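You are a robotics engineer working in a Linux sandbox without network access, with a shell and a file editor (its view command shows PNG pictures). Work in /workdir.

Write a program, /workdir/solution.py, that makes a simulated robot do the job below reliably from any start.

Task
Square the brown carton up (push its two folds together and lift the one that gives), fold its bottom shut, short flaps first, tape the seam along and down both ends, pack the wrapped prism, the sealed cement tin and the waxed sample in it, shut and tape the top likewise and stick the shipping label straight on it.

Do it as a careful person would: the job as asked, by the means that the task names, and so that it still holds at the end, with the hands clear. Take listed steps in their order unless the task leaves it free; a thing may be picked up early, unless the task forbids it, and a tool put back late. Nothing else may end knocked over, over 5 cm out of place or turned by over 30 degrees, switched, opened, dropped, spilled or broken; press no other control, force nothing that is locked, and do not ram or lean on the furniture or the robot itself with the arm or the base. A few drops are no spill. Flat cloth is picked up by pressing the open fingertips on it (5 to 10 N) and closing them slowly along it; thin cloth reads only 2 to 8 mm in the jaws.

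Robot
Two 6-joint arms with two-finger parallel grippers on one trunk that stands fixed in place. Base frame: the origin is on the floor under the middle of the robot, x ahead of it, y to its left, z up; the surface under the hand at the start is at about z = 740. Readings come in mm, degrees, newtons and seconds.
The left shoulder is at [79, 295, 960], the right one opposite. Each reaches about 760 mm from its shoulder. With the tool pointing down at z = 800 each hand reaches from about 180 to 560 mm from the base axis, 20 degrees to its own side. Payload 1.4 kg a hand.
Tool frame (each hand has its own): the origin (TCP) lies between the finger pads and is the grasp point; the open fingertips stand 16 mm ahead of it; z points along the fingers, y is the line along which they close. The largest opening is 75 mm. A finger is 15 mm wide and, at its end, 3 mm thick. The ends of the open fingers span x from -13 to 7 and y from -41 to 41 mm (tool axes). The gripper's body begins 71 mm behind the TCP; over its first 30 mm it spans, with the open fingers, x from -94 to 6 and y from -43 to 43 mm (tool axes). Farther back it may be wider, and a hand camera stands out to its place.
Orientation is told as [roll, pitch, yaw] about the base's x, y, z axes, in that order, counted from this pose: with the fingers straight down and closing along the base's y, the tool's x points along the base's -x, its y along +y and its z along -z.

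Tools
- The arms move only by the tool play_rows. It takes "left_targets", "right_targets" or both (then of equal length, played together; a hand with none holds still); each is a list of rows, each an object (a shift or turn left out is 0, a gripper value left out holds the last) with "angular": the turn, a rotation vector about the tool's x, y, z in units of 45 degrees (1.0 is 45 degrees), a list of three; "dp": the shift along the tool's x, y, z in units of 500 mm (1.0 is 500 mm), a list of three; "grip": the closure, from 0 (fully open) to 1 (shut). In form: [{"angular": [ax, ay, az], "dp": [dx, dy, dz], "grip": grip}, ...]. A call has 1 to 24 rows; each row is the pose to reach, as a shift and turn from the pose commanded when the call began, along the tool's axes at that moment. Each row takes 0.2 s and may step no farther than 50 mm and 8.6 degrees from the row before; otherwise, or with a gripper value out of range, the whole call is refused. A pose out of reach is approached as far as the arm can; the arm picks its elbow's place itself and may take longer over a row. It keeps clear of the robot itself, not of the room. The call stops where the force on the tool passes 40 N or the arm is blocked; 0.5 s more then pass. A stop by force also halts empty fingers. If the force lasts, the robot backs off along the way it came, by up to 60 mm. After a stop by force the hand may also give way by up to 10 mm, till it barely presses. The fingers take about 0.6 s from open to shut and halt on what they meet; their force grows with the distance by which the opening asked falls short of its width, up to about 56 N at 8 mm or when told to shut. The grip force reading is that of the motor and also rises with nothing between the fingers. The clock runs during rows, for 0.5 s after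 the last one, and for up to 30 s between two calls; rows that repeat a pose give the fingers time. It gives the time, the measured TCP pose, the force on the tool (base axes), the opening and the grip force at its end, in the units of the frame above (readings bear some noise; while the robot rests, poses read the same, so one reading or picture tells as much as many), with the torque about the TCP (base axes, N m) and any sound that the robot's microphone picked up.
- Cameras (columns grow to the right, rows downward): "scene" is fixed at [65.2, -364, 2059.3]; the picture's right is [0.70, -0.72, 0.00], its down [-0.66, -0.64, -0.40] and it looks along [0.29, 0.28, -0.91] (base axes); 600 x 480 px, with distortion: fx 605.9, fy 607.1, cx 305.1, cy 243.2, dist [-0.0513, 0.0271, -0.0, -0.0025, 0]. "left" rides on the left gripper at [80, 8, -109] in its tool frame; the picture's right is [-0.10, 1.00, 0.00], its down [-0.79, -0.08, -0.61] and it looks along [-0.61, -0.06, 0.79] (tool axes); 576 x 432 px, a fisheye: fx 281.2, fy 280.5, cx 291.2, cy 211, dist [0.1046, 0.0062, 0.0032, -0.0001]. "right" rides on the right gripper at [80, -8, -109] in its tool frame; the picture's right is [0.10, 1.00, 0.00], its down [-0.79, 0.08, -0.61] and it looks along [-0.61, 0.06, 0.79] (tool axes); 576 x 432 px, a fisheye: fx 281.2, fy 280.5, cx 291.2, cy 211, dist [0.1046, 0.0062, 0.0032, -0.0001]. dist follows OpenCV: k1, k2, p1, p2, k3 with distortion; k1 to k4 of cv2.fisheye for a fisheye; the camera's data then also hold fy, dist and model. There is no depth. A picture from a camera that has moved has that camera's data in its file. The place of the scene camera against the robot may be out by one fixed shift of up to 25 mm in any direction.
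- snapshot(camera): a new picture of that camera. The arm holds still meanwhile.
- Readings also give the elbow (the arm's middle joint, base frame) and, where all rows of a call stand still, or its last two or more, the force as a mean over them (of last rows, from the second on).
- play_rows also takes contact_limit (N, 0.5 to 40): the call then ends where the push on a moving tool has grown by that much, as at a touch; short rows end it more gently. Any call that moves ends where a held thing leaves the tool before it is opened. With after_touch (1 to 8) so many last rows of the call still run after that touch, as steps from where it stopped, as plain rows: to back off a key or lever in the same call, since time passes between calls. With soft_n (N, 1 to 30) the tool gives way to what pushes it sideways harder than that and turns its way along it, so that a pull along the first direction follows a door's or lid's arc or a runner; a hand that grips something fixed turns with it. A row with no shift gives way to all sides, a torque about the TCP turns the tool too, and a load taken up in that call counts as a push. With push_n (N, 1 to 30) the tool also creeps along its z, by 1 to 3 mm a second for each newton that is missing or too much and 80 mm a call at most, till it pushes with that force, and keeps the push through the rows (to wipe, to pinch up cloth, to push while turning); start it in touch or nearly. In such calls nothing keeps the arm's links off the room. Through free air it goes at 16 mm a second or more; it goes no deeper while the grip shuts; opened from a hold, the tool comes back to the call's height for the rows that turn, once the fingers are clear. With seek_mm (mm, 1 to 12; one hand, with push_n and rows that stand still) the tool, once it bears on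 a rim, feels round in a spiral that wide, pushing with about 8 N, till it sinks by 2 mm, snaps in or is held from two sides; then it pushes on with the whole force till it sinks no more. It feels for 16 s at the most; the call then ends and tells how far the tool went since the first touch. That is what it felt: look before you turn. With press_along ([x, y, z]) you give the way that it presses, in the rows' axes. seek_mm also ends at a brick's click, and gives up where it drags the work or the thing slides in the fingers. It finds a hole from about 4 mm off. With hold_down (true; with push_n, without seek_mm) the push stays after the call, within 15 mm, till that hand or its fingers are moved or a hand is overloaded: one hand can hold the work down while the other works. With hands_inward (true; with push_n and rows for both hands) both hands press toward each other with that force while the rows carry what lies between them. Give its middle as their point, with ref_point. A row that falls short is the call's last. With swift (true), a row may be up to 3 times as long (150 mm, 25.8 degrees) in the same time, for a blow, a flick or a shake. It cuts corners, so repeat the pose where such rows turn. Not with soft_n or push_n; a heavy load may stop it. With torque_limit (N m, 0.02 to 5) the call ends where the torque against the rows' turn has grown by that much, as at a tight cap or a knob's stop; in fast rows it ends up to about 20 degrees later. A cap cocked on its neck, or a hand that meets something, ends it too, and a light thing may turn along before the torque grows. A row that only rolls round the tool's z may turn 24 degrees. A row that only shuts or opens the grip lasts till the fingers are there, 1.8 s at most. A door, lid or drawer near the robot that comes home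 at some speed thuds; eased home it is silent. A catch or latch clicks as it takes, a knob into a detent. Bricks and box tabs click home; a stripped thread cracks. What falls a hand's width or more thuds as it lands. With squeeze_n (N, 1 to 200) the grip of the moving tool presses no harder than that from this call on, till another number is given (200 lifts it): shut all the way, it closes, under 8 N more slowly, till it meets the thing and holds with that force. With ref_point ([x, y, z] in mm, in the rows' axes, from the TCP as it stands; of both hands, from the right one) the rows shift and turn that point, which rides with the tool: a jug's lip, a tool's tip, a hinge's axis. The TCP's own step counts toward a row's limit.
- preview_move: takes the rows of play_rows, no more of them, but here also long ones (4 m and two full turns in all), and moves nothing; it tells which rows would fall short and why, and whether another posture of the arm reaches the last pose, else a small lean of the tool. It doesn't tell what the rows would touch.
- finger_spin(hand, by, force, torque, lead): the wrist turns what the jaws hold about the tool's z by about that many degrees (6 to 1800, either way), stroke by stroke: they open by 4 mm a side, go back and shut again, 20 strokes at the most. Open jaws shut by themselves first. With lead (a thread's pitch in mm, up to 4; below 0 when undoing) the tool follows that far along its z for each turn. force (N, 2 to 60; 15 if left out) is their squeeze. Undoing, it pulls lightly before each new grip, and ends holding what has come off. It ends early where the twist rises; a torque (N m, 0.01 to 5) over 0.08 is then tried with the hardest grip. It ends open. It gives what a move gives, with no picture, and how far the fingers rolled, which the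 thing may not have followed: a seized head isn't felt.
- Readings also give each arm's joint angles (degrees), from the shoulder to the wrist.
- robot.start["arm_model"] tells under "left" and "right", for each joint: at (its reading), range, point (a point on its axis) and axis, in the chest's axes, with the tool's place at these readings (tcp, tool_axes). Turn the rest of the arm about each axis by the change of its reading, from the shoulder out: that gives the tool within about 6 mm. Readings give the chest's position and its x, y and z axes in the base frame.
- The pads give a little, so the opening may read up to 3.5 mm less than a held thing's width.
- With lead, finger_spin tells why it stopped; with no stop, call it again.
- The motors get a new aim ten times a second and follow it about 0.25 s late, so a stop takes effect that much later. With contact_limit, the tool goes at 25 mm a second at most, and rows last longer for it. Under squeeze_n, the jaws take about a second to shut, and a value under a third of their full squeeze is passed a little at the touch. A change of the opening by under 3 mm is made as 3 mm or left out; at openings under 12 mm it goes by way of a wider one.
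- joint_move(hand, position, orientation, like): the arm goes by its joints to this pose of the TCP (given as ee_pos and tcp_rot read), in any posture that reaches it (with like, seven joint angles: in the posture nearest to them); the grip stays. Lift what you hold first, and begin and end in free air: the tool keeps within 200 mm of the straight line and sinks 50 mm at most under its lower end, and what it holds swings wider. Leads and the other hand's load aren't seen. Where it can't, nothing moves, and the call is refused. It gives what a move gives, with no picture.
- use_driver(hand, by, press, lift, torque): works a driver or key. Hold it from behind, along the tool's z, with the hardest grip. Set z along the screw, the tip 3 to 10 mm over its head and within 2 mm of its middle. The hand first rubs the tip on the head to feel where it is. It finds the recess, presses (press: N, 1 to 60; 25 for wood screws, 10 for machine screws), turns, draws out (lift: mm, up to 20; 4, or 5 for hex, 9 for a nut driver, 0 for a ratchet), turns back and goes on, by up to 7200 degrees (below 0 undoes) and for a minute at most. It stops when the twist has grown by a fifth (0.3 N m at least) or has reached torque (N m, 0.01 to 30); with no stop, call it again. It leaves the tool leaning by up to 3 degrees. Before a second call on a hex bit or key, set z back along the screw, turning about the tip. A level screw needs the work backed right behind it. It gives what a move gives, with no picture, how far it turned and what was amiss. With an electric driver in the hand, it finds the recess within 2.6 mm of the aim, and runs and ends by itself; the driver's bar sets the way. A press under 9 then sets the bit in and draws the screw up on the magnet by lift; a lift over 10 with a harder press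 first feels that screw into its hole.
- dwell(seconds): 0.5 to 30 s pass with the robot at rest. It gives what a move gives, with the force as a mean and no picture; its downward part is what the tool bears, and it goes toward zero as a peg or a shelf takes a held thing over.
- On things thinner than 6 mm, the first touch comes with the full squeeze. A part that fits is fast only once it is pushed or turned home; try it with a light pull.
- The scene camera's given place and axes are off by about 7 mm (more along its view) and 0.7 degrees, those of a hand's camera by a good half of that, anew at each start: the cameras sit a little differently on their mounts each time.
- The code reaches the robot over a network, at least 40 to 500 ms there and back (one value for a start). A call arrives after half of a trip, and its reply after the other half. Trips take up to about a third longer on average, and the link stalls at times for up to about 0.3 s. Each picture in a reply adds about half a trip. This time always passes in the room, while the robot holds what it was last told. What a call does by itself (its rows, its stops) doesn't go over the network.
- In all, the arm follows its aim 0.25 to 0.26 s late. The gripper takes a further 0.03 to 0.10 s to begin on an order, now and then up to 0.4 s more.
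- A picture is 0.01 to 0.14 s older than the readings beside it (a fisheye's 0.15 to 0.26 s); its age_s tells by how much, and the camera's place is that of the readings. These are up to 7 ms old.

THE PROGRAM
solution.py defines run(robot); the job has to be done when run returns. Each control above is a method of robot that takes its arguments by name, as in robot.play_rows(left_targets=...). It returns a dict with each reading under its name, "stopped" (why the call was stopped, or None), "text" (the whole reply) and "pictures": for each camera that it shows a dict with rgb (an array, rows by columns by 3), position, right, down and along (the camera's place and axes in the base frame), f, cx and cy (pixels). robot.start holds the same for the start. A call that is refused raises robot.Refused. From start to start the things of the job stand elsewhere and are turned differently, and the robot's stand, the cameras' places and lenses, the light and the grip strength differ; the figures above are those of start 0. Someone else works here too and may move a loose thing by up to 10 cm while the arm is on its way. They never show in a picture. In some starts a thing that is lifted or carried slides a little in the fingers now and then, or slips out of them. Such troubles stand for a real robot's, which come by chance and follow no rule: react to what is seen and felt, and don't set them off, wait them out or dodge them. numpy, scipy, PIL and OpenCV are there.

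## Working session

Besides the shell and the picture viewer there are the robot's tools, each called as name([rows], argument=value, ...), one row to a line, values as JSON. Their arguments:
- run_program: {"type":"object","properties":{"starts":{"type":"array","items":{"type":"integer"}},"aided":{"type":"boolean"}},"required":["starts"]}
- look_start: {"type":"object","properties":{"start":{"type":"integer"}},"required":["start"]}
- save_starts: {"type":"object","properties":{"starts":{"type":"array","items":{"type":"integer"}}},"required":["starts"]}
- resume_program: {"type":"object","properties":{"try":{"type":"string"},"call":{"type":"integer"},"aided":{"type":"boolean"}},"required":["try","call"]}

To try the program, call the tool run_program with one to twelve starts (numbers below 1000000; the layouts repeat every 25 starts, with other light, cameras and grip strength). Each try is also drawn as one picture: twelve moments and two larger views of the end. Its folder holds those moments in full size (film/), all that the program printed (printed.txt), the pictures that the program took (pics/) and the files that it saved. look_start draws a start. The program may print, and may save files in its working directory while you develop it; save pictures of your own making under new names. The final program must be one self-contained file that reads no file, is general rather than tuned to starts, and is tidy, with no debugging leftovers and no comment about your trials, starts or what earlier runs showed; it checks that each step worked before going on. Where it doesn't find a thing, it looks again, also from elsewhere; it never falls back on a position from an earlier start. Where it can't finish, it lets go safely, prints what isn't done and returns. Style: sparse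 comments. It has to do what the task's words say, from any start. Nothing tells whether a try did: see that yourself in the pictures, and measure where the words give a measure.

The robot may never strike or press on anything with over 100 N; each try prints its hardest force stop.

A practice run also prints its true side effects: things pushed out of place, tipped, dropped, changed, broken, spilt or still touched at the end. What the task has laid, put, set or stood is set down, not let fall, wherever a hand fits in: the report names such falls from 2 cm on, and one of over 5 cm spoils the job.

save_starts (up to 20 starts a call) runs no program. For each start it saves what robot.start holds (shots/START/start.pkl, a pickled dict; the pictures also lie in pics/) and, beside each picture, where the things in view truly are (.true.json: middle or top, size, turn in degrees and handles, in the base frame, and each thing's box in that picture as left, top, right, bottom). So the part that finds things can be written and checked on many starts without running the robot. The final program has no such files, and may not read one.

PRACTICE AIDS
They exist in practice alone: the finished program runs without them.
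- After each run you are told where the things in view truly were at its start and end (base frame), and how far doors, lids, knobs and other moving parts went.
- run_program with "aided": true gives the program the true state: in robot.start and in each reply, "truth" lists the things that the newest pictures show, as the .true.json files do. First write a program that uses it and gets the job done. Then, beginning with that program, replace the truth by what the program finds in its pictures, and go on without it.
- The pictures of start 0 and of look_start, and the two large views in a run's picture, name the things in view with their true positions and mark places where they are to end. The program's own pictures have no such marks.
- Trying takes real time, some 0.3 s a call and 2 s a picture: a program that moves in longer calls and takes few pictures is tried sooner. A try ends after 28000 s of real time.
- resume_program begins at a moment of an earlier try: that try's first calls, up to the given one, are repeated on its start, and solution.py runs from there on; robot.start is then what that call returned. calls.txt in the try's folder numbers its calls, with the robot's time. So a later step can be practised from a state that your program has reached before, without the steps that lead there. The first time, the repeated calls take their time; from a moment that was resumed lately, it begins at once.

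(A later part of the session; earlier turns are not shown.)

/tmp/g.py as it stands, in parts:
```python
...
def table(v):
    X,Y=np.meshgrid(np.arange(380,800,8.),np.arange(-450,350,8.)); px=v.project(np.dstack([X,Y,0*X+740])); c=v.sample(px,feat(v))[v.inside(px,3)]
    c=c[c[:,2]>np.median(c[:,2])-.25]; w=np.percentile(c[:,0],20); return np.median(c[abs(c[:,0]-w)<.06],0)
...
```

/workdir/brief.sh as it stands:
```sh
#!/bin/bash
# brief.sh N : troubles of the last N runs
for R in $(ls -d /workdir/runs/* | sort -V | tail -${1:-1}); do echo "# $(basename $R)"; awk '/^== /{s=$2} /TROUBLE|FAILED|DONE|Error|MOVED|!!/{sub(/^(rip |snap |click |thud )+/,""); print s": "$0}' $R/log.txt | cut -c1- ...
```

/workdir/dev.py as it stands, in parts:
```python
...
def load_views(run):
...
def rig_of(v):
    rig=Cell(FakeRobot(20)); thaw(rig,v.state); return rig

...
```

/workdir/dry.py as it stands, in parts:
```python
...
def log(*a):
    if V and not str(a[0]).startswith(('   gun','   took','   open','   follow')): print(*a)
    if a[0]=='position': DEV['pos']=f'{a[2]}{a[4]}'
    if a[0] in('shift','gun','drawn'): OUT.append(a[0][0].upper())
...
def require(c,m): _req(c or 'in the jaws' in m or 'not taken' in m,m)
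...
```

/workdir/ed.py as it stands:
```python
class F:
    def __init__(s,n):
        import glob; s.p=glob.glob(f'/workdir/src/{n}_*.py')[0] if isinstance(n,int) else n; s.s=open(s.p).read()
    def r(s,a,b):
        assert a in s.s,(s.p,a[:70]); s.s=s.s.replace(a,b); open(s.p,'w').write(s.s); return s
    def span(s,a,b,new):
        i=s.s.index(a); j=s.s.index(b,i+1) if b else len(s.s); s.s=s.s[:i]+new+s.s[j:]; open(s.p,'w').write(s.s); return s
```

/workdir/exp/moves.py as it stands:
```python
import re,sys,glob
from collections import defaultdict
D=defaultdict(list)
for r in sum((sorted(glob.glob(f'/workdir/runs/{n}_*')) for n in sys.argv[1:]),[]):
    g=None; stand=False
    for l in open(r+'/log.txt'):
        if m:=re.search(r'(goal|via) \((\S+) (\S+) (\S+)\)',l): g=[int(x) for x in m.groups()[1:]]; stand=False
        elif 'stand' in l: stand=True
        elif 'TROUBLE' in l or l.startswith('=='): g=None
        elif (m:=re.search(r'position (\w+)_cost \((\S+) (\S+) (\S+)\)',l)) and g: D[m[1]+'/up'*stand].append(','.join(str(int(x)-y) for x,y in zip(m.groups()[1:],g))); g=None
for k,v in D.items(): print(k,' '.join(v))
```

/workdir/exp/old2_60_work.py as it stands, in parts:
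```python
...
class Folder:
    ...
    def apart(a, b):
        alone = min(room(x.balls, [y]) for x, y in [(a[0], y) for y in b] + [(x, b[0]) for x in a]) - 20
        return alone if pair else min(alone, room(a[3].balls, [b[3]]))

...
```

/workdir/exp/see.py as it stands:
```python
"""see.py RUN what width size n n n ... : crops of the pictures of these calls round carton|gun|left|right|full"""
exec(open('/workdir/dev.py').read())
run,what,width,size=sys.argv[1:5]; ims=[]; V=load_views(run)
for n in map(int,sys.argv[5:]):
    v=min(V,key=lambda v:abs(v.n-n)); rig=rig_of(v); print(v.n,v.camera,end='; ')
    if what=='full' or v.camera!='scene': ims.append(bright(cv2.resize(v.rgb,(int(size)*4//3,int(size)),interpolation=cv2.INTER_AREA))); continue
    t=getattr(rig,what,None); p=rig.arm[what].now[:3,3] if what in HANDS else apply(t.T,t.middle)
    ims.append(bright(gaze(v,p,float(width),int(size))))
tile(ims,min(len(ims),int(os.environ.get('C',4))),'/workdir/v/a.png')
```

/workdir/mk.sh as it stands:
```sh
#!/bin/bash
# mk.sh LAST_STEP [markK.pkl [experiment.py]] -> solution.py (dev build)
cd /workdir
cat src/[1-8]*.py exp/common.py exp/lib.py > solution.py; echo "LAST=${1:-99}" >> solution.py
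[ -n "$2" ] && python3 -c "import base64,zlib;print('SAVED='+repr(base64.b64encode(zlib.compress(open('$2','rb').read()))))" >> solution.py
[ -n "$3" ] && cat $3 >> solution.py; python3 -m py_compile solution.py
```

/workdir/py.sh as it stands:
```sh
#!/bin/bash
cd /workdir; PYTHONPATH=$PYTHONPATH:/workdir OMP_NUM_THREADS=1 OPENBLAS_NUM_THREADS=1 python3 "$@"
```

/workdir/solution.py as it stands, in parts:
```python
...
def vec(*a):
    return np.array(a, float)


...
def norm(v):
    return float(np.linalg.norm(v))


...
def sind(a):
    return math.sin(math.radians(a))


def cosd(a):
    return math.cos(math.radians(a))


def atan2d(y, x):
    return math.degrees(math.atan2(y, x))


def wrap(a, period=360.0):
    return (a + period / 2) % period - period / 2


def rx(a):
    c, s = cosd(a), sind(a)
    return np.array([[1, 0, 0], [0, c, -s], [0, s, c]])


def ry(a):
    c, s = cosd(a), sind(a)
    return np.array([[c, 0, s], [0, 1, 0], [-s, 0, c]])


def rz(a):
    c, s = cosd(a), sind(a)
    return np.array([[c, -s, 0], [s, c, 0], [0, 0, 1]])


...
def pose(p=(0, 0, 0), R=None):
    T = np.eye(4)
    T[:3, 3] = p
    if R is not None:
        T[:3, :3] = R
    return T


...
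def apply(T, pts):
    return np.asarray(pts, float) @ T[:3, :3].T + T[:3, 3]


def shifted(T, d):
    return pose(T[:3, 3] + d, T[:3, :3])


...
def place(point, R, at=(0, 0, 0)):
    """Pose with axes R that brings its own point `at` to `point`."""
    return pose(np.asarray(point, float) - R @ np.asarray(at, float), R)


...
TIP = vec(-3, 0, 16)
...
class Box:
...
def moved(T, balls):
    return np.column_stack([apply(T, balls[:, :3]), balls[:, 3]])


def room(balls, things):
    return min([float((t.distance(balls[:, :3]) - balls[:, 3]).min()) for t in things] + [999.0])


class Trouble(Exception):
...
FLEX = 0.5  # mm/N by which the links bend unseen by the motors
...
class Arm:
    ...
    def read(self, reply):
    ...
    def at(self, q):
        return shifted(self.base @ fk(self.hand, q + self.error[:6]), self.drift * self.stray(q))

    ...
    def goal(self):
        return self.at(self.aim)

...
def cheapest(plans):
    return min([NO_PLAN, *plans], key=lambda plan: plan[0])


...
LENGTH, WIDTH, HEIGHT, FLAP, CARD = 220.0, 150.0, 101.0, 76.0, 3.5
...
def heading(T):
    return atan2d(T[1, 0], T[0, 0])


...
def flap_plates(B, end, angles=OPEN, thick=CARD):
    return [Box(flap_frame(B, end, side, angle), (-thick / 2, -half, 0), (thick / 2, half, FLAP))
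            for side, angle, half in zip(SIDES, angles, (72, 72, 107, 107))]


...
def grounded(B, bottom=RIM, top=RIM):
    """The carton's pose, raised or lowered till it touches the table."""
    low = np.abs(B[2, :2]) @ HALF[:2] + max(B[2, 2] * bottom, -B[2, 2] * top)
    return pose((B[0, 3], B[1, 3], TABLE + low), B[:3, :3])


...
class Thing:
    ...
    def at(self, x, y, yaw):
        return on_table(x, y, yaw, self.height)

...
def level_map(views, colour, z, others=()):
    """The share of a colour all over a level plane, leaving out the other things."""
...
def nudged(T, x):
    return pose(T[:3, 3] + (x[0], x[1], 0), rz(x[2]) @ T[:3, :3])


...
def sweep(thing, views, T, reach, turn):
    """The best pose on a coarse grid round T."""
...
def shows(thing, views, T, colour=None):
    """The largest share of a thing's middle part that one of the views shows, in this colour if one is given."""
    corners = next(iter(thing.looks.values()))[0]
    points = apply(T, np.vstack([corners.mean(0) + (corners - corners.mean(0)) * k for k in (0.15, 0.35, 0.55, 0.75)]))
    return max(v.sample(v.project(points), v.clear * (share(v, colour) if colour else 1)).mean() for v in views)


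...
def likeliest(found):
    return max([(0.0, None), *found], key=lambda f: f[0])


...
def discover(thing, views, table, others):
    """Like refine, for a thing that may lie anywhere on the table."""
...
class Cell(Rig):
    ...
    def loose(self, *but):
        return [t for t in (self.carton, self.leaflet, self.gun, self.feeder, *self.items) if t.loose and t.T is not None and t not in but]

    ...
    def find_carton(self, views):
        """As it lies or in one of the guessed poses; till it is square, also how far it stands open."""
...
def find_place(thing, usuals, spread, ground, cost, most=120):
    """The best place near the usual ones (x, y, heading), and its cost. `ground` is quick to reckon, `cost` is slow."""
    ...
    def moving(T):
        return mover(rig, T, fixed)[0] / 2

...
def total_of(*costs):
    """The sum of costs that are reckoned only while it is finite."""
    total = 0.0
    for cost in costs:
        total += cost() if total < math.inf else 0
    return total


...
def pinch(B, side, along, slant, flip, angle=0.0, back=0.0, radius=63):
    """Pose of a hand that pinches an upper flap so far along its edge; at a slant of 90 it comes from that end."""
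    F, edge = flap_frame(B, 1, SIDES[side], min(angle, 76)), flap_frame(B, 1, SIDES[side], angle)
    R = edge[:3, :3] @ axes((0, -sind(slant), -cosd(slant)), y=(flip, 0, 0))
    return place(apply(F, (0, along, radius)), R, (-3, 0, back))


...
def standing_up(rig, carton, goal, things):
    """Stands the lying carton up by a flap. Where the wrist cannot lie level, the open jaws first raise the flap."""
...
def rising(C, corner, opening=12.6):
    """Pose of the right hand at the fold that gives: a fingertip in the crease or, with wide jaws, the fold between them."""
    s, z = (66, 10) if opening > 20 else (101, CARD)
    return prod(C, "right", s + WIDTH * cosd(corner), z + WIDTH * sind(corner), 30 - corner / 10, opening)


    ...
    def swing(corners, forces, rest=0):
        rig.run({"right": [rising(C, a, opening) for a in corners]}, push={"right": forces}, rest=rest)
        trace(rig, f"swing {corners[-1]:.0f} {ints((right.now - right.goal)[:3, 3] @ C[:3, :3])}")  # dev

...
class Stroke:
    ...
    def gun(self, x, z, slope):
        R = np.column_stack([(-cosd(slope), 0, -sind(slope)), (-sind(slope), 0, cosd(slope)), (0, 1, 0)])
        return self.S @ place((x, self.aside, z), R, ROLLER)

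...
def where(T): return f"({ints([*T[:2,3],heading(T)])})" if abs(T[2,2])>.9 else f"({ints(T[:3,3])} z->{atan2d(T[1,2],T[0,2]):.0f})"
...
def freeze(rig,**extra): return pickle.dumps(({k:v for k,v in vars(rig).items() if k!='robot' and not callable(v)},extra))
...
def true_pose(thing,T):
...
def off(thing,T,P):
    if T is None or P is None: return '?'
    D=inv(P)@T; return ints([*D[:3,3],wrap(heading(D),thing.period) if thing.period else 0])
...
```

run_program(starts=[24,14,1,2], aided=true)

```text
start 24: the program ran to its end; ended at 1165 s after 612 calls; force stops 0; side effects: none; picture: runs/123_start24/film.png
truly, at the start (base frame, mm): wrapped prism middle [335.0, 222.0, 760.0], turned -103.0 degrees; brown carton inside top [411.0, -154.0, 818.0], turned -107.0 degrees; sealed cement tin middle [310.0, -31.0, 760.0], turned 157.0 degrees; waxed sample middle [431.0, 244.0, 760.0], turned 161.0 degrees; shipping label middle [544.0, 104.0, 815.0], turned -102.0 degrees; brown carton left bottom flap middle [383.0, -108.0, 748.0], turned to 0.0 degrees (shut 90.0, open 0.0); brown carton front bottom flap middle [368.0, -141.0, 742.0], turned to 0.0 degrees (shut 90.0, open 0.0); brown carton back bottom flap middle [324.0, -284.0, 751.0], turned to 0.0 degrees (shut 90.0, open 0.0); brown carton left wall middle [464.0, -134.0, 748.0], turned to 2.0 degrees (shut 90.0, open 0.0); brown carton back wall middle [408.0, -310.0, 751.0], turned to 178.0 degrees (shut 90.0, open 0.0); brown carton left top flap middle [545.0, -159.0, 748.0], turned to 0.0 degrees (shut 90.0, open 0.0); brown carton front top flap middle [538.0, -194.0, 742.0], turned to 0.0 degrees (shut 90.0, open 0.0); label feeder middle [569.0, 99.0, 777.0], turned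 -102.0 degrees; brown carton back top flap middle [493.0, -337.0, 751.0], turned to 0.0 degrees (shut 90.0, open 0.0)
truly, at the end (base frame, mm): brown carton middle [451.0, -270.0, 792.0], turned 121.0 degrees; shipping label middle [538.0, -212.0, 845.0], turned -149.0 degrees; brown carton front top flap middle [483.0, -250.0, 843.0], turned to 90.2 degrees (shut 90.0, open 0.0); red tape gun middle [480.0, -521.0, 769.0], turned 5.0 degrees; brown carton left top flap middle [555.0, -293.0, 839.0], turned to 90.0 degrees (shut 90.0, open 0.0); brown carton right top flap middle [478.0, -167.0, 839.0], turned to 90.0 degrees (shut 90.0, open 0.0); brown carton left wall middle [575.0, -326.0, 792.0], turned to 89.7 degrees (shut 90.0, open 0.0); brown carton back top flap middle [549.0, -210.0, 843.0], turned to 90.3 degrees (shut 90.0, open 0.0); brown carton right wall middle [458.0, -134.0, 792.0], turned to 89.7 degrees (shut 90.0, open 0.0); brown carton back wall middle [582.0, -190.0, 792.0], turned to 90.3 degrees (shut 90.0, open 0.0)
truly, parts that move: brown carton left bottom flap turns from 90 (shut) to 0 (open) degrees: 0 at the start, -0.1 to 139.1 on the way, 89.7 at the end; brown carton front bottom flap turns from 90 (shut) to 0 (open) degrees: 0 at the start, -0.5 to 90.3 on the way, 90 at the end; brown carton back bottom flap turns from 90 (shut) to 0 (open) degrees: 0 at the start, -1.2 to 90.3 on the way, 90 at the end; brown carton left wall turns from 90 (shut) to 0 (open) degrees: 2 at the start, 2 to 135 on the way, 89.7 at the end; brown carton back wall turns from 90 (shut) to 0 (open) degrees: 178 at the start, 45 to 178 on the way, 90.3 at the end; brown carton left top flap turns from 90 (shut) to 0 (open) degrees: 0 at the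 start, -1.4 to 124.2 on the way, 90 at the end; brown carton front top flap turns from 90 (shut) to 0 (open) degrees: 0 at the start, -1.5 to 90.3 on the way, 90.2 at the end; brown carton back top flap turns from 90 (shut) to 0 (open) degrees: 0 at the start, -0.1 to 90.3 on the way, 90.3 at the end

start 14: the program ran to its end; ended at 1254 s after 633 calls; force stops 0; side effects: none; picture: runs/123_start14/film.png
truly, at the start (base frame, mm): wrapped prism middle [375.0, 96.0, 760.0], turned -91.0 degrees; brown carton inside top [477.0, -168.0, 818.0], turned -129.0 degrees; sealed cement tin middle [493.0, 70.0, 760.0], turned -174.0 degrees; waxed sample middle [643.0, 181.0, 760.0], turned -56.0 degrees; shipping label middle [659.0, 38.0, 815.0], turned -115.0 degrees; brown carton back bottom flap middle [349.0, -257.0, 751.0], turned to 0.0 degrees (shut 90.0, open 0.0); brown carton right bottom flap middle [330.0, -287.0, 744.0], turned to -0.0 degrees (shut 90.0, open 0.0); brown carton front bottom flap middle [442.0, -140.0, 742.0], turned to 0.0 degrees (shut 90.0, open 0.0); brown carton left bottom flap middle [467.0, -115.0, 748.0], turned to 0.0 degrees (shut 90.0, open 0.0); brown carton back wall middle [418.0, -313.0, 751.0], turned to 178.0 degrees (shut 90.0, open 0.0); brown carton left wall middle [533.0, -168.0, 748.0], turned to 2.0 degrees (shut 90.0, open 0.0); brown carton back top flap middle [487.0, -368.0, 751.0], turned to 0.0 degrees (shut 90.0, open 0.0); label feeder middle [682.0, 27.0, 777.0], turned -115.0 degrees; brown carton front top flap middle [581.0, -251.0, 742.0], turned to 0.0 degrees (shut 90.0, open 0.0); brown carton left top flap middle [600.0, -221.0, 748.0], turned to 0.0 degrees (shut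 90.0, open 0.0)
truly, at the end (base frame, mm): brown carton middle [440.0, -252.0, 792.0], turned 121.0 degrees; shipping label middle [483.0, -227.0, 845.0], turned -149.0 degrees; red tape gun middle [484.0, -553.0, 769.0], turned 11.0 degrees; brown carton front top flap middle [472.0, -232.0, 843.0], turned to 90.2 degrees (shut 90.0, open 0.0); brown carton left top flap middle [543.0, -275.0, 839.0], turned to 89.9 degrees (shut 90.0, open 0.0); brown carton left wall middle [563.0, -308.0, 792.0], turned to 89.9 degrees (shut 90.0, open 0.0); brown carton right top flap middle [467.0, -149.0, 839.0], turned to 89.9 degrees (shut 90.0, open 0.0); brown carton back top flap middle [539.0, -192.0, 843.0], turned to 90.2 degrees (shut 90.0, open 0.0)
truly, parts that move: brown carton back bottom flap turns from 90 (shut) to 0 (open) degrees: 0 at the start, -1.7 to 90.3 on the way, 90 at the end; brown carton right bottom flap turns from 90 (shut) to 0 (open) degrees: -0 at the start, -0 to 136 on the way, 89.7 at the end; brown carton front bottom flap turns from 90 (shut) to 0 (open) degrees: 0 at the start, -0.3 to 90.3 on the way, 90 at the end; brown carton left bottom flap turns from 90 (shut) to 0 (open) degrees: 0 at the start, 0 to 135.9 on the way, 89.7 at the end; brown carton back wall turns from 90 (shut) to 0 (open) degrees: 178 at the start, 45 to 178 on the way, 90.1 at the end; brown carton left wall turns from 90 (shut) to 0 (open) degrees: 2 at the start, 2 to 135 on the way, 89.9 at the end; brown carton back top flap turns from 90 (shut) to 0 (open) degrees: 0 at the start, -0.6 to 90.3 on the way, 90.2 at the end; brown carton front top flap turns from 90 (shut) to 0 (open) degrees: 0 at the start, -1.5 to 90.3 on the way, 90.2 at the end
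setback: stopped in row 7 (left hand): the held thing left the tool; the commanded pose is now the measured one

start 1: the program ran to its end; ended at 509 s after 257 calls; force stops 1, the hardest at 109 N; side effects: none; picture: runs/123_start1/film.png
truly, at the start (base frame, mm): brown carton middle [452.0, -197.0, 742.0], turned -128.0 degrees; wrapped prism middle [388.0, 146.0, 760.0], turned -131.0 degrees; brown carton inside top [417.0, -170.0, 818.0], turned -128.0 degrees; sealed cement tin middle [510.0, 254.0, 760.0], turned -74.0 degrees; waxed sample middle [395.0, 23.0, 760.0], turned 71.0 degrees; shipping label middle [610.0, 38.0, 815.0], turned -104.0 degrees; brown carton front bottom flap middle [382.0, -143.0, 742.0], turned to 0.0 degrees (shut 90.0, open 0.0); brown carton left bottom flap middle [406.0, -117.0, 748.0], turned to 0.0 degrees (shut 90.0, open 0.0); brown carton back bottom flap middle [290.0, -262.0, 751.0], turned to 0.0 degrees (shut 90.0, open 0.0); brown carton right bottom flap middle [272.0, -292.0, 744.0], turned to -0.0 degrees (shut 90.0, open 0.0); brown carton left wall middle [474.0, -169.0, 748.0], turned to 2.0 degrees (shut 90.0, open 0.0); label feeder middle [636.0, 32.0, 777.0], turned -104.0 degrees; brown carton back wall middle [361.0, -316.0, 751.0], turned to 178.0 degrees (shut 90.0, open 0.0); brown carton left top flap middle [541.0, -221.0, 748.0], turned to 0.0 degrees (shut 90.0, open 0.0); brown carton front top flap middle [522.0, -251.0, 742.0], turned to 0.0 degrees (shut 90.0, open 0.0); brown carton back top flap middle [431.0, -370.0, 751.0], turned to 0.0 degrees (shut 90.0, open 0.0)
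truly, at the end (base frame, mm): brown carton middle [492.0, -131.0, 742.0], turned -42.0 degrees; wrapped prism middle [434.0, 315.0, 760.0], turned -125.0 degrees; sealed cement tin middle [510.0, 254.0, 760.0], turned -74.0 degrees; waxed sample middle [361.0, 378.0, 760.0], turned 64.0 degrees; shipping label middle [610.0, 38.0, 815.0], turned -104.0 degrees; red tape gun middle [449.0, -491.0, 769.0], turned 6.0 degrees; brown carton back bottom flap middle [444.0, -206.0, 895.0], turned to -0.9 degrees (shut 90.0, open 0.0)
truly, parts that move: brown carton front bottom flap turns from 90 (shut) to 0 (open) degrees: 0 at the start, 0 to 1 on the way, 0.9 at the end; brown carton left bottom flap turns from 90 (shut) to 0 (open) degrees: 0 at the start, 0 to 0.1 on the way, 0.1 at the end; brown carton back bottom flap turns from 90 (shut) to 0 (open) degrees: 0 at the start, -1.1 to 0.2 on the way, -0.9 at the end; brown carton right bottom flap turns from 90 (shut) to 0 (open) degrees: -0 at the start, -0 to -0 on the way, -0 at the end; brown carton left wall turns from 90 (shut) to 0 (open) degrees: 2 at the start, 2 to 135 on the way, 84.3 at the end; brown carton back wall turns from 90 (shut) to 0 (open) degrees: 178 at the start, 45 to 178 on the way, 95.7 at the end; brown carton left top flap turns from 90 (shut) to 0 (open) degrees: 0 at the start, -0.2 to 0.1 on the way, -0.2 at the end; brown carton front top flap turns from 90 (shut) to 0 (open) degrees: 0 at the start, 0 to 2.9 on the way, 0.7 at the end
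setback: stopped in row 13 (right hand): the force on the tool passed its limit at 109 N (the readings are from after the stop); the commanded pose is now the measured one
setback: the flap is not in the jaws
setback: the flap is not in the jaws
setback: the flap is not in the jaws
setback: the flap is not in the jaws
setback: the flap is not in the jaws
setback: the flap is not in the jaws

start 2: the program ran to its end; ended at 1274 s after 617 calls; force stops 0; side effects: none; picture: runs/123_start2/film.png
truly, at the start (base frame, mm): wrapped prism middle [339.0, 186.0, 760.0], turned -64.0 degrees; brown carton inside top [462.0, -121.0, 818.0], turned -105.0 degrees; sealed cement tin middle [452.0, 117.0, 760.0], turned -133.0 degrees; waxed sample middle [478.0, 206.0, 760.0], turned 18.0 degrees; shipping label middle [616.0, 123.0, 815.0], turned -121.0 degrees; brown carton front bottom flap middle [419.0, -109.0, 742.0], turned to 0.0 degrees (shut 90.0, open 0.0); brown carton left bottom flap middle [432.0, -76.0, 748.0], turned to 0.0 degrees (shut 90.0, open 0.0); brown carton back bottom flap middle [380.0, -254.0, 751.0], turned to 0.0 degrees (shut 90.0, open 0.0); brown carton left wall middle [514.0, -99.0, 748.0], turned to 2.0 degrees (shut 90.0, open 0.0); brown carton back wall middle [465.0, -277.0, 751.0], turned to 178.0 degrees (shut 90.0, open 0.0); label feeder middle [638.0, 109.0, 777.0], turned -121.0 degrees; brown carton left top flap middle [596.0, -121.0, 748.0], turned to 0.0 degrees (shut 90.0, open 0.0); brown carton front top flap middle [591.0, -156.0, 742.0], turned to 0.0 degrees (shut 90.0, open 0.0); brown carton back top flap middle [551.0, -301.0, 751.0], turned to 0.0 degrees (shut 90.0, open 0.0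)
truly, at the end (base frame, mm): brown carton middle [429.0, -251.0, 792.0], turned 106.0 degrees; shipping label middle [520.0, -220.0, 845.0], turned -161.0 degrees; brown carton front top flap middle [465.0, -240.0, 843.0], turned to 90.2 degrees (shut 90.0, open 0.0); brown carton left top flap middle [523.0, -299.0, 839.0], turned to 90.0 degrees (shut 90.0, open 0.0); red tape gun middle [531.0, -527.0, 769.0], turned 32.0 degrees; brown carton left wall middle [534.0, -336.0, 792.0], turned to 89.2 degrees (shut 90.0, open 0.0); brown carton back top flap middle [539.0, -217.0, 843.0], turned to 90.3 degrees (shut 90.0, open 0.0); brown carton right top flap middle [482.0, -158.0, 839.0], turned to 90.0 degrees (shut 90.0, open 0.0)
truly, parts that move: brown carton front bottom flap turns from 90 (shut) to 0 (open) degrees: 0 at the start, 0 to 90.3 on the way, 90 at the end; brown carton left bottom flap turns from 90 (shut) to 0 (open) degrees: 0 at the start, 0 to 143.2 on the way, 89.7 at the end; brown carton back bottom flap turns from 90 (shut) to 0 (open) degrees: 0 at the start, -1.3 to 90.3 on the way, 90 at the end; brown carton left wall turns from 90 (shut) to 0 (open) degrees: 2 at the start, 2 to 135 on the way, 89.2 at the end; brown carton back wall turns from 90 (shut) to 0 (open) degrees: 178 at the start, 45 to 178 on the way, 90.8 at the end; brown carton left top flap turns from 90 (shut) to 0 (open) degrees: 0 at the start, 0 to 122.2 on the way, 90 at the end; brown carton front top flap turns from 90 (shut) to 0 (open) degrees: 0 at the start, -1.5 to 90.3 on the way, 90.2 at the end; brown carton back top flap turns from 90 (shut) to 0 (open) degrees: 0 at the start, -0.1 to 90.3 on the way, 90.3 at the end
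```

```bash
cd /workdir && ./brief.sh 4; python3 exp/moves.py 123 | head -1; cat /tmp/dryall.txt | sed -E 's/\(-?[0-9]+ -?[0-9]+ -?[0-9]+\)([0-9]+)/\1/g'
```

```text
# 123_start1
2: !! 101 ['stopped in row 13 (right hand): the force on the tool passed its limit at 109 N (the readings are from after the stop); the comman']
2: TROUBLE 101 stopped in row 13 (right hand): the force on the tool passed its limit at 109 N (the readings are from after the stop); the commanded pose is now the measu
3: TROUBLE 148 the flap is not in the jaws ['fold_short', 'position', 'move', 'take_flap']
3: TROUBLE 164 the flap is not in the jaws ['fold_short', 'position', 'move', 'take_flap']
3: TROUBLE 192 the flap is not in the jaws ['fold_short', 'position', 'move', 'take_flap']
3: !! 208 ['left hand out of reach, approached as far as the arm can: row 1 (row 1: the arm would meet the other arm; short by 16.0 mm and 3.0']
3: TROUBLE 209 the flap is not in the jaws ['fold_short', 'position', 'move', 'take_flap']
3: !! 227 ['left hand out of reach, approached as far as the arm can: row 1 (row 1: the arm would meet the other arm; short by 9.0 mm and 1.0 ']
3: TROUBLE 228 the flap is not in the jaws ['fold_short', 'position', 'move', 'take_flap']
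3: !! 243 ['left hand out of reach, approached as far as the arm can: row 11 (row 11: the arm would meet the other arm; short by 4.0 mm and 0.']
3: !! 248 ['left hand out of reach, approached as far as the arm can: row 1 (row 1: the arm would meet the other arm; short by 10.0 mm and 1.0']
3: TROUBLE 249 the flap is not in the jaws ['fold_short', 'position', 'move', 'take_flap']
# 123_start2
14: DONE #617 t1273
# 123_start14
2:     MOVED 60 sealed cement tin 0.71 (488 148 -90) err 2 2 0 0
7: !! 315 ['stopped in row 7 (left hand): the held thing left the tool; the commanded pose is now the measured one']
7: TROUBLE 315 stopped in row 7 (left hand): the held thing left the tool; the commanded pose is now the measured one ['<lambda>', 'pack', 'position', 'make_room', 'shift
14: DONE #633 t1253
# 123_start24
14: DONE #612 t1165
squaring 0,-3,-1 -5,-5,2 3,3,0 0,0,0 -4,3,0 8,3,-1
0 18 10 27 G S S 43 2 13 [moved gun(471 -608 50)] 12 74s 875s
1 S S 5 4 33 G [moved gun(301 -593 7)] G [moved gun(289 -655 10)] G [moved gun(323 -538 45)] [moved sample(387 378 -90)] [moved prism(429 259 -128)] FAIL 5 moved gun(372 -598 47) ['tape', 'take'] 46s 425s
2 S 6 10 27 S 39 2 13 G 5 68s 984s
3 S 13 4 31 G [moved gun(462 -513 62)] S [moved tin(339 120 -92)] S 42 2 [moved gun(494 -428 59)] 31 10 81s 890s
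4 S S 10 5 26 G 55 9 11 [moved gun(451 -641 34)] 31 61s 926s
5 S S 16 7 40 G S 62 S S 2 13 15 89s 984s
6 12 4 30 G [moved sample(381 341 -87)] 43 1 16 21 67s 834s
7 S S 12 5 26 G [moved gun(444 -521 10)] G 39 1 [moved gun(449 -505 46)] 13 9 67s 886s
8 S S 39 19 53 G S [moved prism(499 -91 -169)] [moved prism(531 -49 -173)] S [moved prism(497 -61 -148)] 58 S 4 13 [moved gun(352 -704 39)] [moved gun(353 -670 38)] (510 -194 
9 S S 12 5 31 G [moved sample(442 216 -89)] 42 [moved tin(460 322 -85)] [moved tin(520 355 -83)] [moved gun(334 -624 41)] 1 12 5 67s 953s
10 S 9 5 29 G S 42 4 12 [moved gun(425 -531 11)] 11 62s 1011s
11 S [moved tin(528 -11 150)] S S S 26 25 77 G S [moved prism(518 -49 131)] 56 S 8 13 [moved gun(403 -708 35)] 8 92s 1158s
12 S S 27 4 41 G 42 2 [moved gun(370 -687 33)] 12 13 88s 888s
13 8 4 28 G 52 S 2 [moved gun(452 -495 53)] [moved gun(533 -438 51)] 21 G 10 73s 1021s
14 S S 8 5 25 G 47 S 3 11 5 66s 876s
15 S [moved tin(372 -28 -92)] S S 8 7 27 G [moved gun(486 -487 48)] G S 40 2 [moved gun(477 -496 50)] 16 [moved gun(532 -529 51)] G [moved gun(480 -484 49)] 5 80s 964s
16 5 4 [moved tin(347 306 72)] 34 G S [moved tin(374 284 77)] 41 2 14 [moved gun(595 -530 64)] G 7 81s 997s
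17 10 4 [moved sample(423 386 -90)] 43 G 46 4 44 9 121s 850s
18 S S S 6 4 36 G [moved gun(406 -632 -25)] G [moved gun(484 -694 -24)] G [moved gun(268 -640 18)] 47 [moved sample(501 -508 -117)] 1 13 [moved gun(243 -668 17)] 10 1
19 S 7 4 27 G 42 2 [moved gun(405 -529 43)] 12 [moved gun(478 -531 42)] 8 86s 978s
20 14 4 33 G 54 [moved gun(521 -463 59)] 7 15 [moved gun(559 -449 57)] [moved gun(583 -465 63)] 7 76s 983s
21 21 S [moved sample(601 191 -88)] 8 31 G S 44 S 1 12 10 91s 909s
22 S [moved tin(443 122 -86)] S 15 4 31 G [moved sample(475 265 -92)] S 41 S [moved sample(418 335 -85)] [moved gun(530 -511 56)] 1 [moved gun(561 -511 59)] 12 G 12 100s
23 10 9 29 G S 43 3 17 6 114s 838s
24 S [moved tin(302 -63 -92)] S 11 4 [moved gun(486 -571 8)] 31 G 44 2 13 [moved gun(439 -522 45)] [moved gun(380 -538 44)] 6 126s 947s
```

```bash
cd /workdir; sed -n '/^== 2/,$p' runs/123_start1/log.txt | grep -v '^!!' | cut -c1-125 | head -36; grep -h 'TROUBLE 101' runs/123_start1/log.txt | cut -c170-
```

```text
== 2 squaring the carton #38 t65 cpu8
position squaring_cost (449 -199 -128) here 999
   goal (388 -6 -95) 23
shift wrapped prism left (385 145 -131) to (430 312 -125) 1
    own 42 wrapped prism 0.86 (386 144 -131) err 3 -1 0 0
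   took wrapped prism 40.0
shift waxed sample left (394 23 -90) to (361 376 -96) 0
    own 57 waxed sample 0.89 (394 23 -90) err 0 1 0 0
   took waxed sample 48.6
   dragged -1 0 0 [ 0.4 -0.1 -0.2] 1 1 0 [-1.7  3.5 -1.4]
position squaring_cost (388 -9 -96) here 22
   clamp 11 -5 -2 F -12 0 2 | -12 -4 3 F 13 2 0 |
   clamp 10 -6 -5 F -14 -1 14 | -15 -4 8 F 19 0 -1 |
   pushed 14 #99 th 2 off 4 2 0 rot 0 0 0 0 0 0 0/0 0 - 0
TROUBLE 101 stopped in row 13 (right hand): the force on the tool passed its limit at 109 N (the readings are from after the 
   swing 19 -8 -2 1 #122 th 21 off -2 2 0 rot 0 0 0 0 0 1 0/0 0 - 0
   pushed 19 #123 th 21 off -2 2 0 rot 0 0 0 0 0 1 0/0 0 - 0
   swing 88 -8 1 -1 #125 th 91 off 0 2 0 rot 0 0 0 0 0 1 0/0 0 - 0
   swing 95 -5 2 -7 #127 th 99 off 0 2 0 rot 0 0 1 0 0 1 0/0 0 - 0
   swing 141 5 4 5 #132 th 135 off -17 6 0 rot 0 0 1 0 0 1 0/0 0 - 0
   swing 88 0 0 -1 #135 th 92 off -9 2 0 rot 0 0 1 0 0 1 0/0 0 - 0
== 3 folding the short bottom flaps #140 t242 cpu21 th 92 - 0 - 0/- 0 - -
position short_cost (388 -7 818 z->173) here 999
   goal (380 -48 -74) 30
   stand right 20 -52 77 115 [-0.7  0.  -0.7] 28
   raised #146 th 90 off -20 20 -68 rot -10 1 0 0 0 1 0/0 0 - 0
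TROUBLE 148 the flap is not in the jaws ['fold_short', 'position', 'move', 'take_flap']
    saw 156 carton 0.36 (454 -119 -132) err ?
    saw 159 carton 0.37 (462 -170 -44) err -4 48 49 0
    saw 159 carton 0.78 (464 -116 -132) err -38 48 7 -3
position short_cost (464 -116 -132) here 999
   goal (417 -58 -82) 10
TROUBLE 164 the flap is not in the jaws ['fold_short', 'position', 'move', 'take_flap']
    saw 173 carton 0.34 (454 -119 -132) err ?
    saw 176 carton 0.35 (457 -169 -42) err 8 48 -51 0
    saw 176 carton 0.43 (463 -162 -42) err 8 48 -42 0
d one ['square', 'push_folds', 'swing']
```

```bash
cd /workdir && C=4 ./py.sh exp/see.py 123_start1 carton 620 300 92 99 110 140 142 146 154; sed -n '92,103p' runs/123_start1/calls.txt | tr '\n' ';'
```

```text
92 scene; 99 scene; 110 scene; 140 right; 143 scene; 146 scene; 154 scene; 92 165.9 s snapshot;93 165.9 s snapshot;94 166.0 s snapshot;95 168.3 s play_rows;96 171.7 s play_rows;97 175.0 s play_rows;98 176.0 s play_rows;99 176.0 s snapshot;100 179.2 s play_rows;101 182.5 s play_rows;102 183.3 s joint_move;103 184.0 s joint_move;
```

View /workdir/v/a.png

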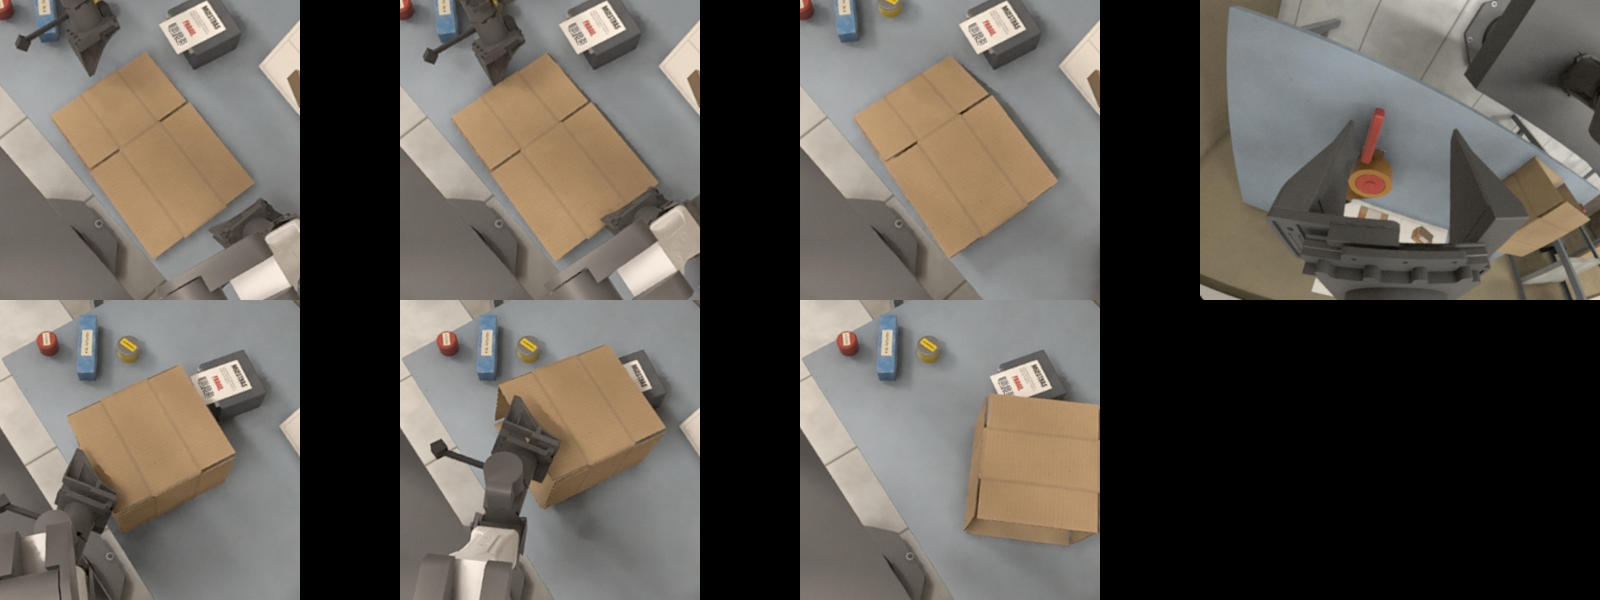

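```bash
cd /workdir && C=3 ./py.sh exp/see.py 123_start1 right 380 380 144 146 147; echo; for r in runs/11[0-4]_* runs/12[0-3]_*; do grep -A1 -h '^   stand [a-z]* [23]' $r/log.txt | cut -c4-48 | tr '\n' ' ' | sed "s|^|$(basename $r) |;s|$|\n|"; done
```

```text
144 right; 146 scene; 147 right; 
110_start11 stand left 20 -52 77 110 [ 0.9  0.  -0.5] 9 raised #159 th 87 off 0 26 -30 rot -13 -4 -1  
110_start13 stand left 35 -52 77 111 [ 0.7  0.  -0.7] 10 raised #102 th 85 off -1 47 -67 rot -27 -8 -2 
110_start17 stand left 20 -2 77 111 [ 0.7  0.  -0.7] 7 raised #112 th 90 off -4 27 -32 rot -14 -1 0  
110_start4 stand left 20 -52 77 110 [ 0.9  0.  -0.5] 9 raised #122 th 87 off 0 25 -32 rot -13 -4 0 0 
111_start11 stand left 20 -52 77 110 [ 0.9  0.  -0.5] 9 raised #155 th 87 off -2 26 -30 rot -13 -5 -1 
111_start13 stand left 35 -52 77 111 [ 0.7  0.  -0.7] 9 raised #96 th 86 off -2 48 -66 rot -27 -7 -2  
111_start17 stand left 20 -2 77 111 [ 0.7  0.  -0.7] 6 raised #103 th 90 off -3 27 -31 rot -14 0 0 0 
111_start4 stand left 20 -52 77 110 [ 0.9  0.  -0.5] 9 raised #119 th 86 off 1 25 -30 rot -13 -4 0 0 
114_start14 stand left 20 -52 77 111 [ 0.7  0.  -0.7] 8 raised #129 th 89 off -1 26 -27 rot -13 -2 0  
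114_start18 stand left 20 -52 77 111 [ 0.7  0.  -0.7] 10 raised #119 th 88 off 1 26 -25 rot -13 -1 0 0 
114_start19 stand left 35 -2 77 111 [ 0.7  0.  -0.7] 9 raised #210 th 89 off 2 49 -67 rot -28 -2 -1  
114_start9 stand left 20 -2 77 110 [ 0.9  0.  -0.5] 12 raised #110 th 90 off -3 25 -33 rot -13 -1 0  
120_start12 stand left 35 -52 77 111 [ 0.7  0.  -0.7] 24 raised #121 th 87 off 2 50 -60 rot -28 -5 -2  
120_start21 stand left 20 -52 77 110 [ 0.9  0.  -0.5] 10 raised #86 th 87 off -2 25 -29 rot -13 -4 0 0 
120_start3 stand left 35 -2 77 111 [ 0.7  0.  -0.7] 9 raised #97 th 90 off 0 50 -63 rot -29 -2 0 0  
120_start4 stand left 20 -52 77 111 [ 0.7  0.  -0.7] 8 raised #121 th 89 off 0 26 -27 rot -13 -2 0 0 
120_start9 stand left 20 -2 77 110 [ 0.9  0.  -0.5] 13 raised #139 th 89 off -1 25 -33 rot -13 -1 0  
122_start14 stand left 20 -52 77 111 [ 0.7  0.  -0.7] 8 raised #215 th 88 off -3 26 -32 rot -13 -4 0  
122_start22 stand left 35 -52 77 111 [ 0.7  0.  -0.7] 10 raised #120 th 86 off 2 49 -62 rot -29 -4 -1  
122_start23 stand left 20 -52 77 111 [ 0.7  0.  -0.7] 8 raised #83 th 88 off 1 26 -25 rot -13 -3 0 0  
123_start1 stand right 20 -52 77 115 [-0.7  0.  -0.7] 28 raised #146 th 90 off -20 20 -68 rot -10 1 0  
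123_start14 stand left 20 -52 77 110 [ 0.9  0.  -0.5] 9 raised #113 th 89 off -2 27 -28 rot -14 -2 0  
123_start2 stand left 20 -2 77 111 [ 0.7  0.  -0.7] 7 raised #125 th 91 off -5 26 -25 rot -13 0 0 0 
123_start24 stand left 35 -2 77 111 [ 0.7  0.  -0.7] 8 raised #133 th 91 off -1 50 -63 rot -29 -2 0  
```

View /workdir/v/a.png

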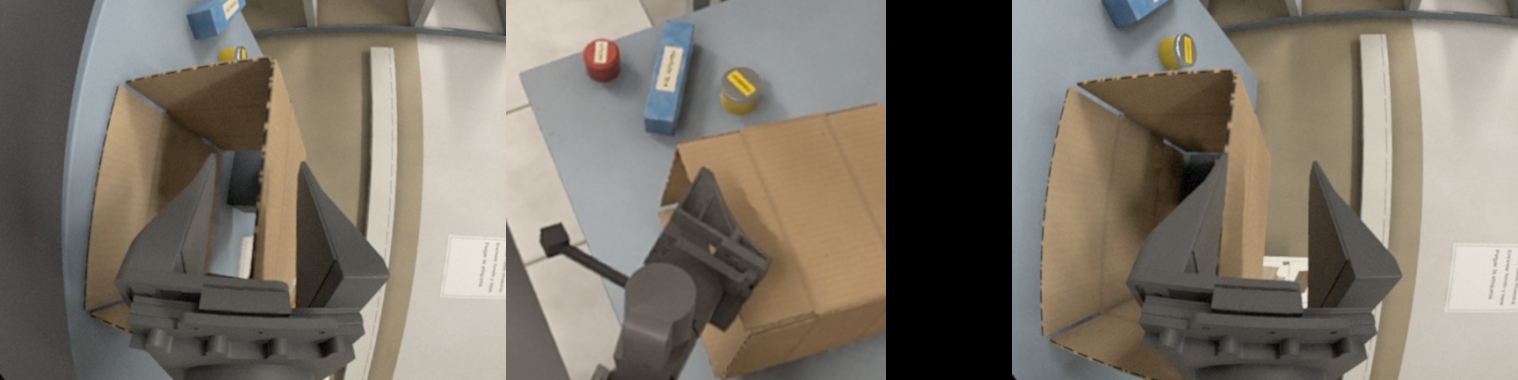

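```bash
cd /workdir && grep -h 'MOVED.*\(carton\|leaflet\|feeder\)' runs/1[12]*/log.txt | cut -c1-90; cat > /tmp/e.py <<'EOF'
from ed import F
F(57).r('''        grasp = pinch(pose(), side, along, slant, flip, carton.upper[side])
''','''        grasp = pinch(pose(), side, along, slant, flip, carton.upper[side])
        if room(moved(grasp, PALM), [flap_plates(pose(), 1, carton.upper)[side]]) < 8:
            continue
''').r('''PACKING_PLACE =''','''PALM = np.array([(x, 0, -71, 0) for x in range(-94, 7, 10)], float)
PACKING_PLACE =''').r('def find_place(thing, usuals,','def find_place(at, usuals,').r('thing.at(*(steps','at(*(steps').r('thing.at(*np.mul','at(*np.mul') \
.r('find_place(carton,','find_place(carton.at,').r('find_place(item,','find_place(item.at,') \
.r('''            goal = find_place(carton.at, [(*goal[:2, 3], heading(goal))], spread, ground, moving, 400)[1]
            log("   via", goal is not None and where(goal))  # dev
            require(goal is not None, "the carton is out of reach")
''','''            goal = halfway(goal)
            log("   via", where(goal))  # dev
''').r('''    for patience in (6, 15,''','''    def halfway(goal):
        way = find_place(carton.at, [(*goal[:2, 3], heading(goal))], spread, ground, moving, 400)
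        if carton.T[2, 2] < 0.9 and way[0] > 60:
            facing = wrap(170 - atan2d(carton.T[1, 2], carton.T[0, 2]))
            way = cheapest([way, find_place(lambda *x: nudged(carton.T, x), [(*(LYING_PLACE - carton.T[:2, 3]), facing)], spread, ground,
                                            lambda T: total_of(lambda: moving(T), lambda: min(30, standing_up(rig, carton, T, goal, fixed)[0])), 400)])
        require(way[0] < math.inf, "the carton is out of reach")
        return way[1]

    for patience in (6, 15,''').r('''PACKING_PLACE =''','''LYING_PLACE = vec(450, -90)
PACKING_PLACE =''').r('''    """Slides the standing carton by an upper flap."""''','''    """Slides the carton by an upper flap."""''').r('''    if start[2, 2] < 0.9:
        return standing_up(rig, carton, goal, things)''','''    if start[2, 2] < 0.9 < goal[2, 2]:
        return standing_up(rig, carton, start, goal, things)''').r('def standing_up(rig, carton, goal, things):','def standing_up(rig, carton, start, goal, things):').r('''    start = carton.T
    highest =''','''    highest =''')
F(70).r('find_place(gun,','find_place(gun.at,')
F(60).r('standing_up(rig, lying, lying.at(','standing_up(rig, lying, lying.T, lying.at(').r('most = min(30, 25 + 2 * rig.carton.tries)','most = min(34, 28 + 3 * rig.carton.tries)').r('''    corners = np.arange(corner, 90, 3)
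    swing(corners, [push(a) for a in corners])
    require(right.miss < 35, "the fold has got away from the right hand")
''','''    slack = apart() - diagonal(corner)
    for corners in filter(len, (np.arange(max(corner, low), high, 3) for low, high in ((0, 48), (48, 68), (68, 90)))):
        swing(corners, [push(a) for a in corners])
        log("   apart", round(slack), round(apart() - diagonal(corners[-1]) - slack))  # dev
        if apart() - diagonal(corners[-1]) > slack + 18:
            give_up(corners[-1], "the carton has not opened")
    require(right.miss < 35, "the fold has got away from the right hand")
''').r('''        corners = np.arange(90, 25, -4)
        swing(corners, [push(a, np.interp(a, (40, 90), (0, 5))) for a in corners])
        raise Trouble("the right hand has slipped off the fold")
''','''        give_up(90, "the right hand has slipped off the fold")
''').r('''    start = shifted(rising(C, corner * 0.9''','''    def apart():
        tips = [apply(arm.now, TIP) + FLEX * arm.force for arm in rig.arm.values()]
        return norm(tips[0] - tips[1])

    def give_up(corner, complaint):
        corners = np.arange(corner, max(5, corner - 65), -4)
        swing(corners, [push(a, force) for a, force in zip(corners, np.linspace(5, 0, len(corners)))])
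        raise Trouble(complaint)

    start = shifted(rising(C, corner * 0.9''').r('''def raising_force(''','''def diagonal(corner):
    return math.hypot(LENGTH + WIDTH * cosd(corner), WIDTH * sind(corner))


def raising_force(''')
F(48).r('''    def body(self, T=None):
        return [Box(self.T''','''    def stances(self):
        """The ways in which it may rest on the table."""
        return [self.at(0, 0, 0)]

    def body(self, T=None):
        return [Box(self.T''').r('''    def fold(self, upper):''','''    def stances(self):
        return [grounded(pose(R=R), self.bottom, self.top) for R in (rx(0), rx(90), rx(-90), ry(90), ry(-90))]

    def fold(self, upper):''')
F(50).span('def discover(','    on_top =','''def discover(thing, stance, views, table, others):
    """Like refine, for a thing that may lie anywhere on the table."""
    corners = apply(stance, np.vstack(next(iter(thing.looks.values()))))
    size, middle = np.ptp(corners, axis=0), (corners.min(0) + corners.max(0)) / 2
    grid, hint = level_map(views, thing.hint, middle[2], others)
''').span('            best = sorted(views,','        hint *=','''            T = place(seed, rz(-90), middle) @ stance
            best = sorted(views, key=lambda v: -shows(thing, [v], T) - 0.2 * (not v.fisheye))
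            found.append(sweep(thing, best[:2], T, 20 + size.max() / 4, thing.period / 2))
''')
F(55).r('likeliest([(score, T), discover(thing, views, self.table, self.loose(thing))])','likeliest([(score, T)] + [discover(thing, S, views, self.table, self.loose(thing)) for S in thing.stances()])').r('''        if carton.T[2, 2] > 0.9 and abs(wrap(heading(carton.T) + 80)) > 90:
''','''        if abs(wrap(heading(carton.T) + 80)) > 90 if carton.T[2, 2] > 0.9 else carton.T[0, 2] > 0 and carton.upper == carton.lower:
''')
EOF
PYTHONPATH=. python3 /tmp/e.py; cat > /tmp/a.py <<'EOF'
exec(open('/workdir/dev.py').read())
V=load_views('123_start1'); vs=[v for v in V if 154<=v.n<=156]; rig=rig_of(vs[-1]); t=time.time()
rig.outlooks=lambda v,t:[v]
def dev_found(r,t,s,T,n=''): print(s,where(T))
rig.find_carton(vs); print(where(rig.carton.T),time.time()-t, off(rig.carton,rig.carton.T,true_pose(rig.carton,{k:x for v in vs for k,x in v.truth.items()})))
del rig.outlooks; open('/tmp/l.pkl','wb').write(freeze(rig,k=3,n=156))
EOF
./py.sh /tmp/a.py; timeout 200 ./py.sh dry.py -v /tmp/l.pkl | head -9; ./mk.sh 3 runs/123_start1/mark2.pkl; sed -i 's/most = min(34, 28 + 3/most = min(34, 25 + 4/' solution.py
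```

```text
    MOVED 194 carton 0.84 (465 -96 -65) err 2 0 0 0
    MOVED 397 label feeder 0.59 (590 294 -77) err 1 6 0 -9
0.6457142857142857 (489 -133 818 z->-132)
(489 -133 818 z->-132) 4.485547780990601 ?
position short_cost (489 -133 818 z->-132) here 999
   goal (392 -114 -90) 18
   stand left 20 -52 77 110 [ 0.9  0.  -0.5] 9
position short_cost (397 -110 -90) here 5
== 3 folding the short bottom flaps 14s
position closing_cost (392 -107 -91) here 999
   goal (438 -138 -27) 37
position closing_cost (434 -140 -27) here 33
== 4 folding the long bottom flaps 16s
```

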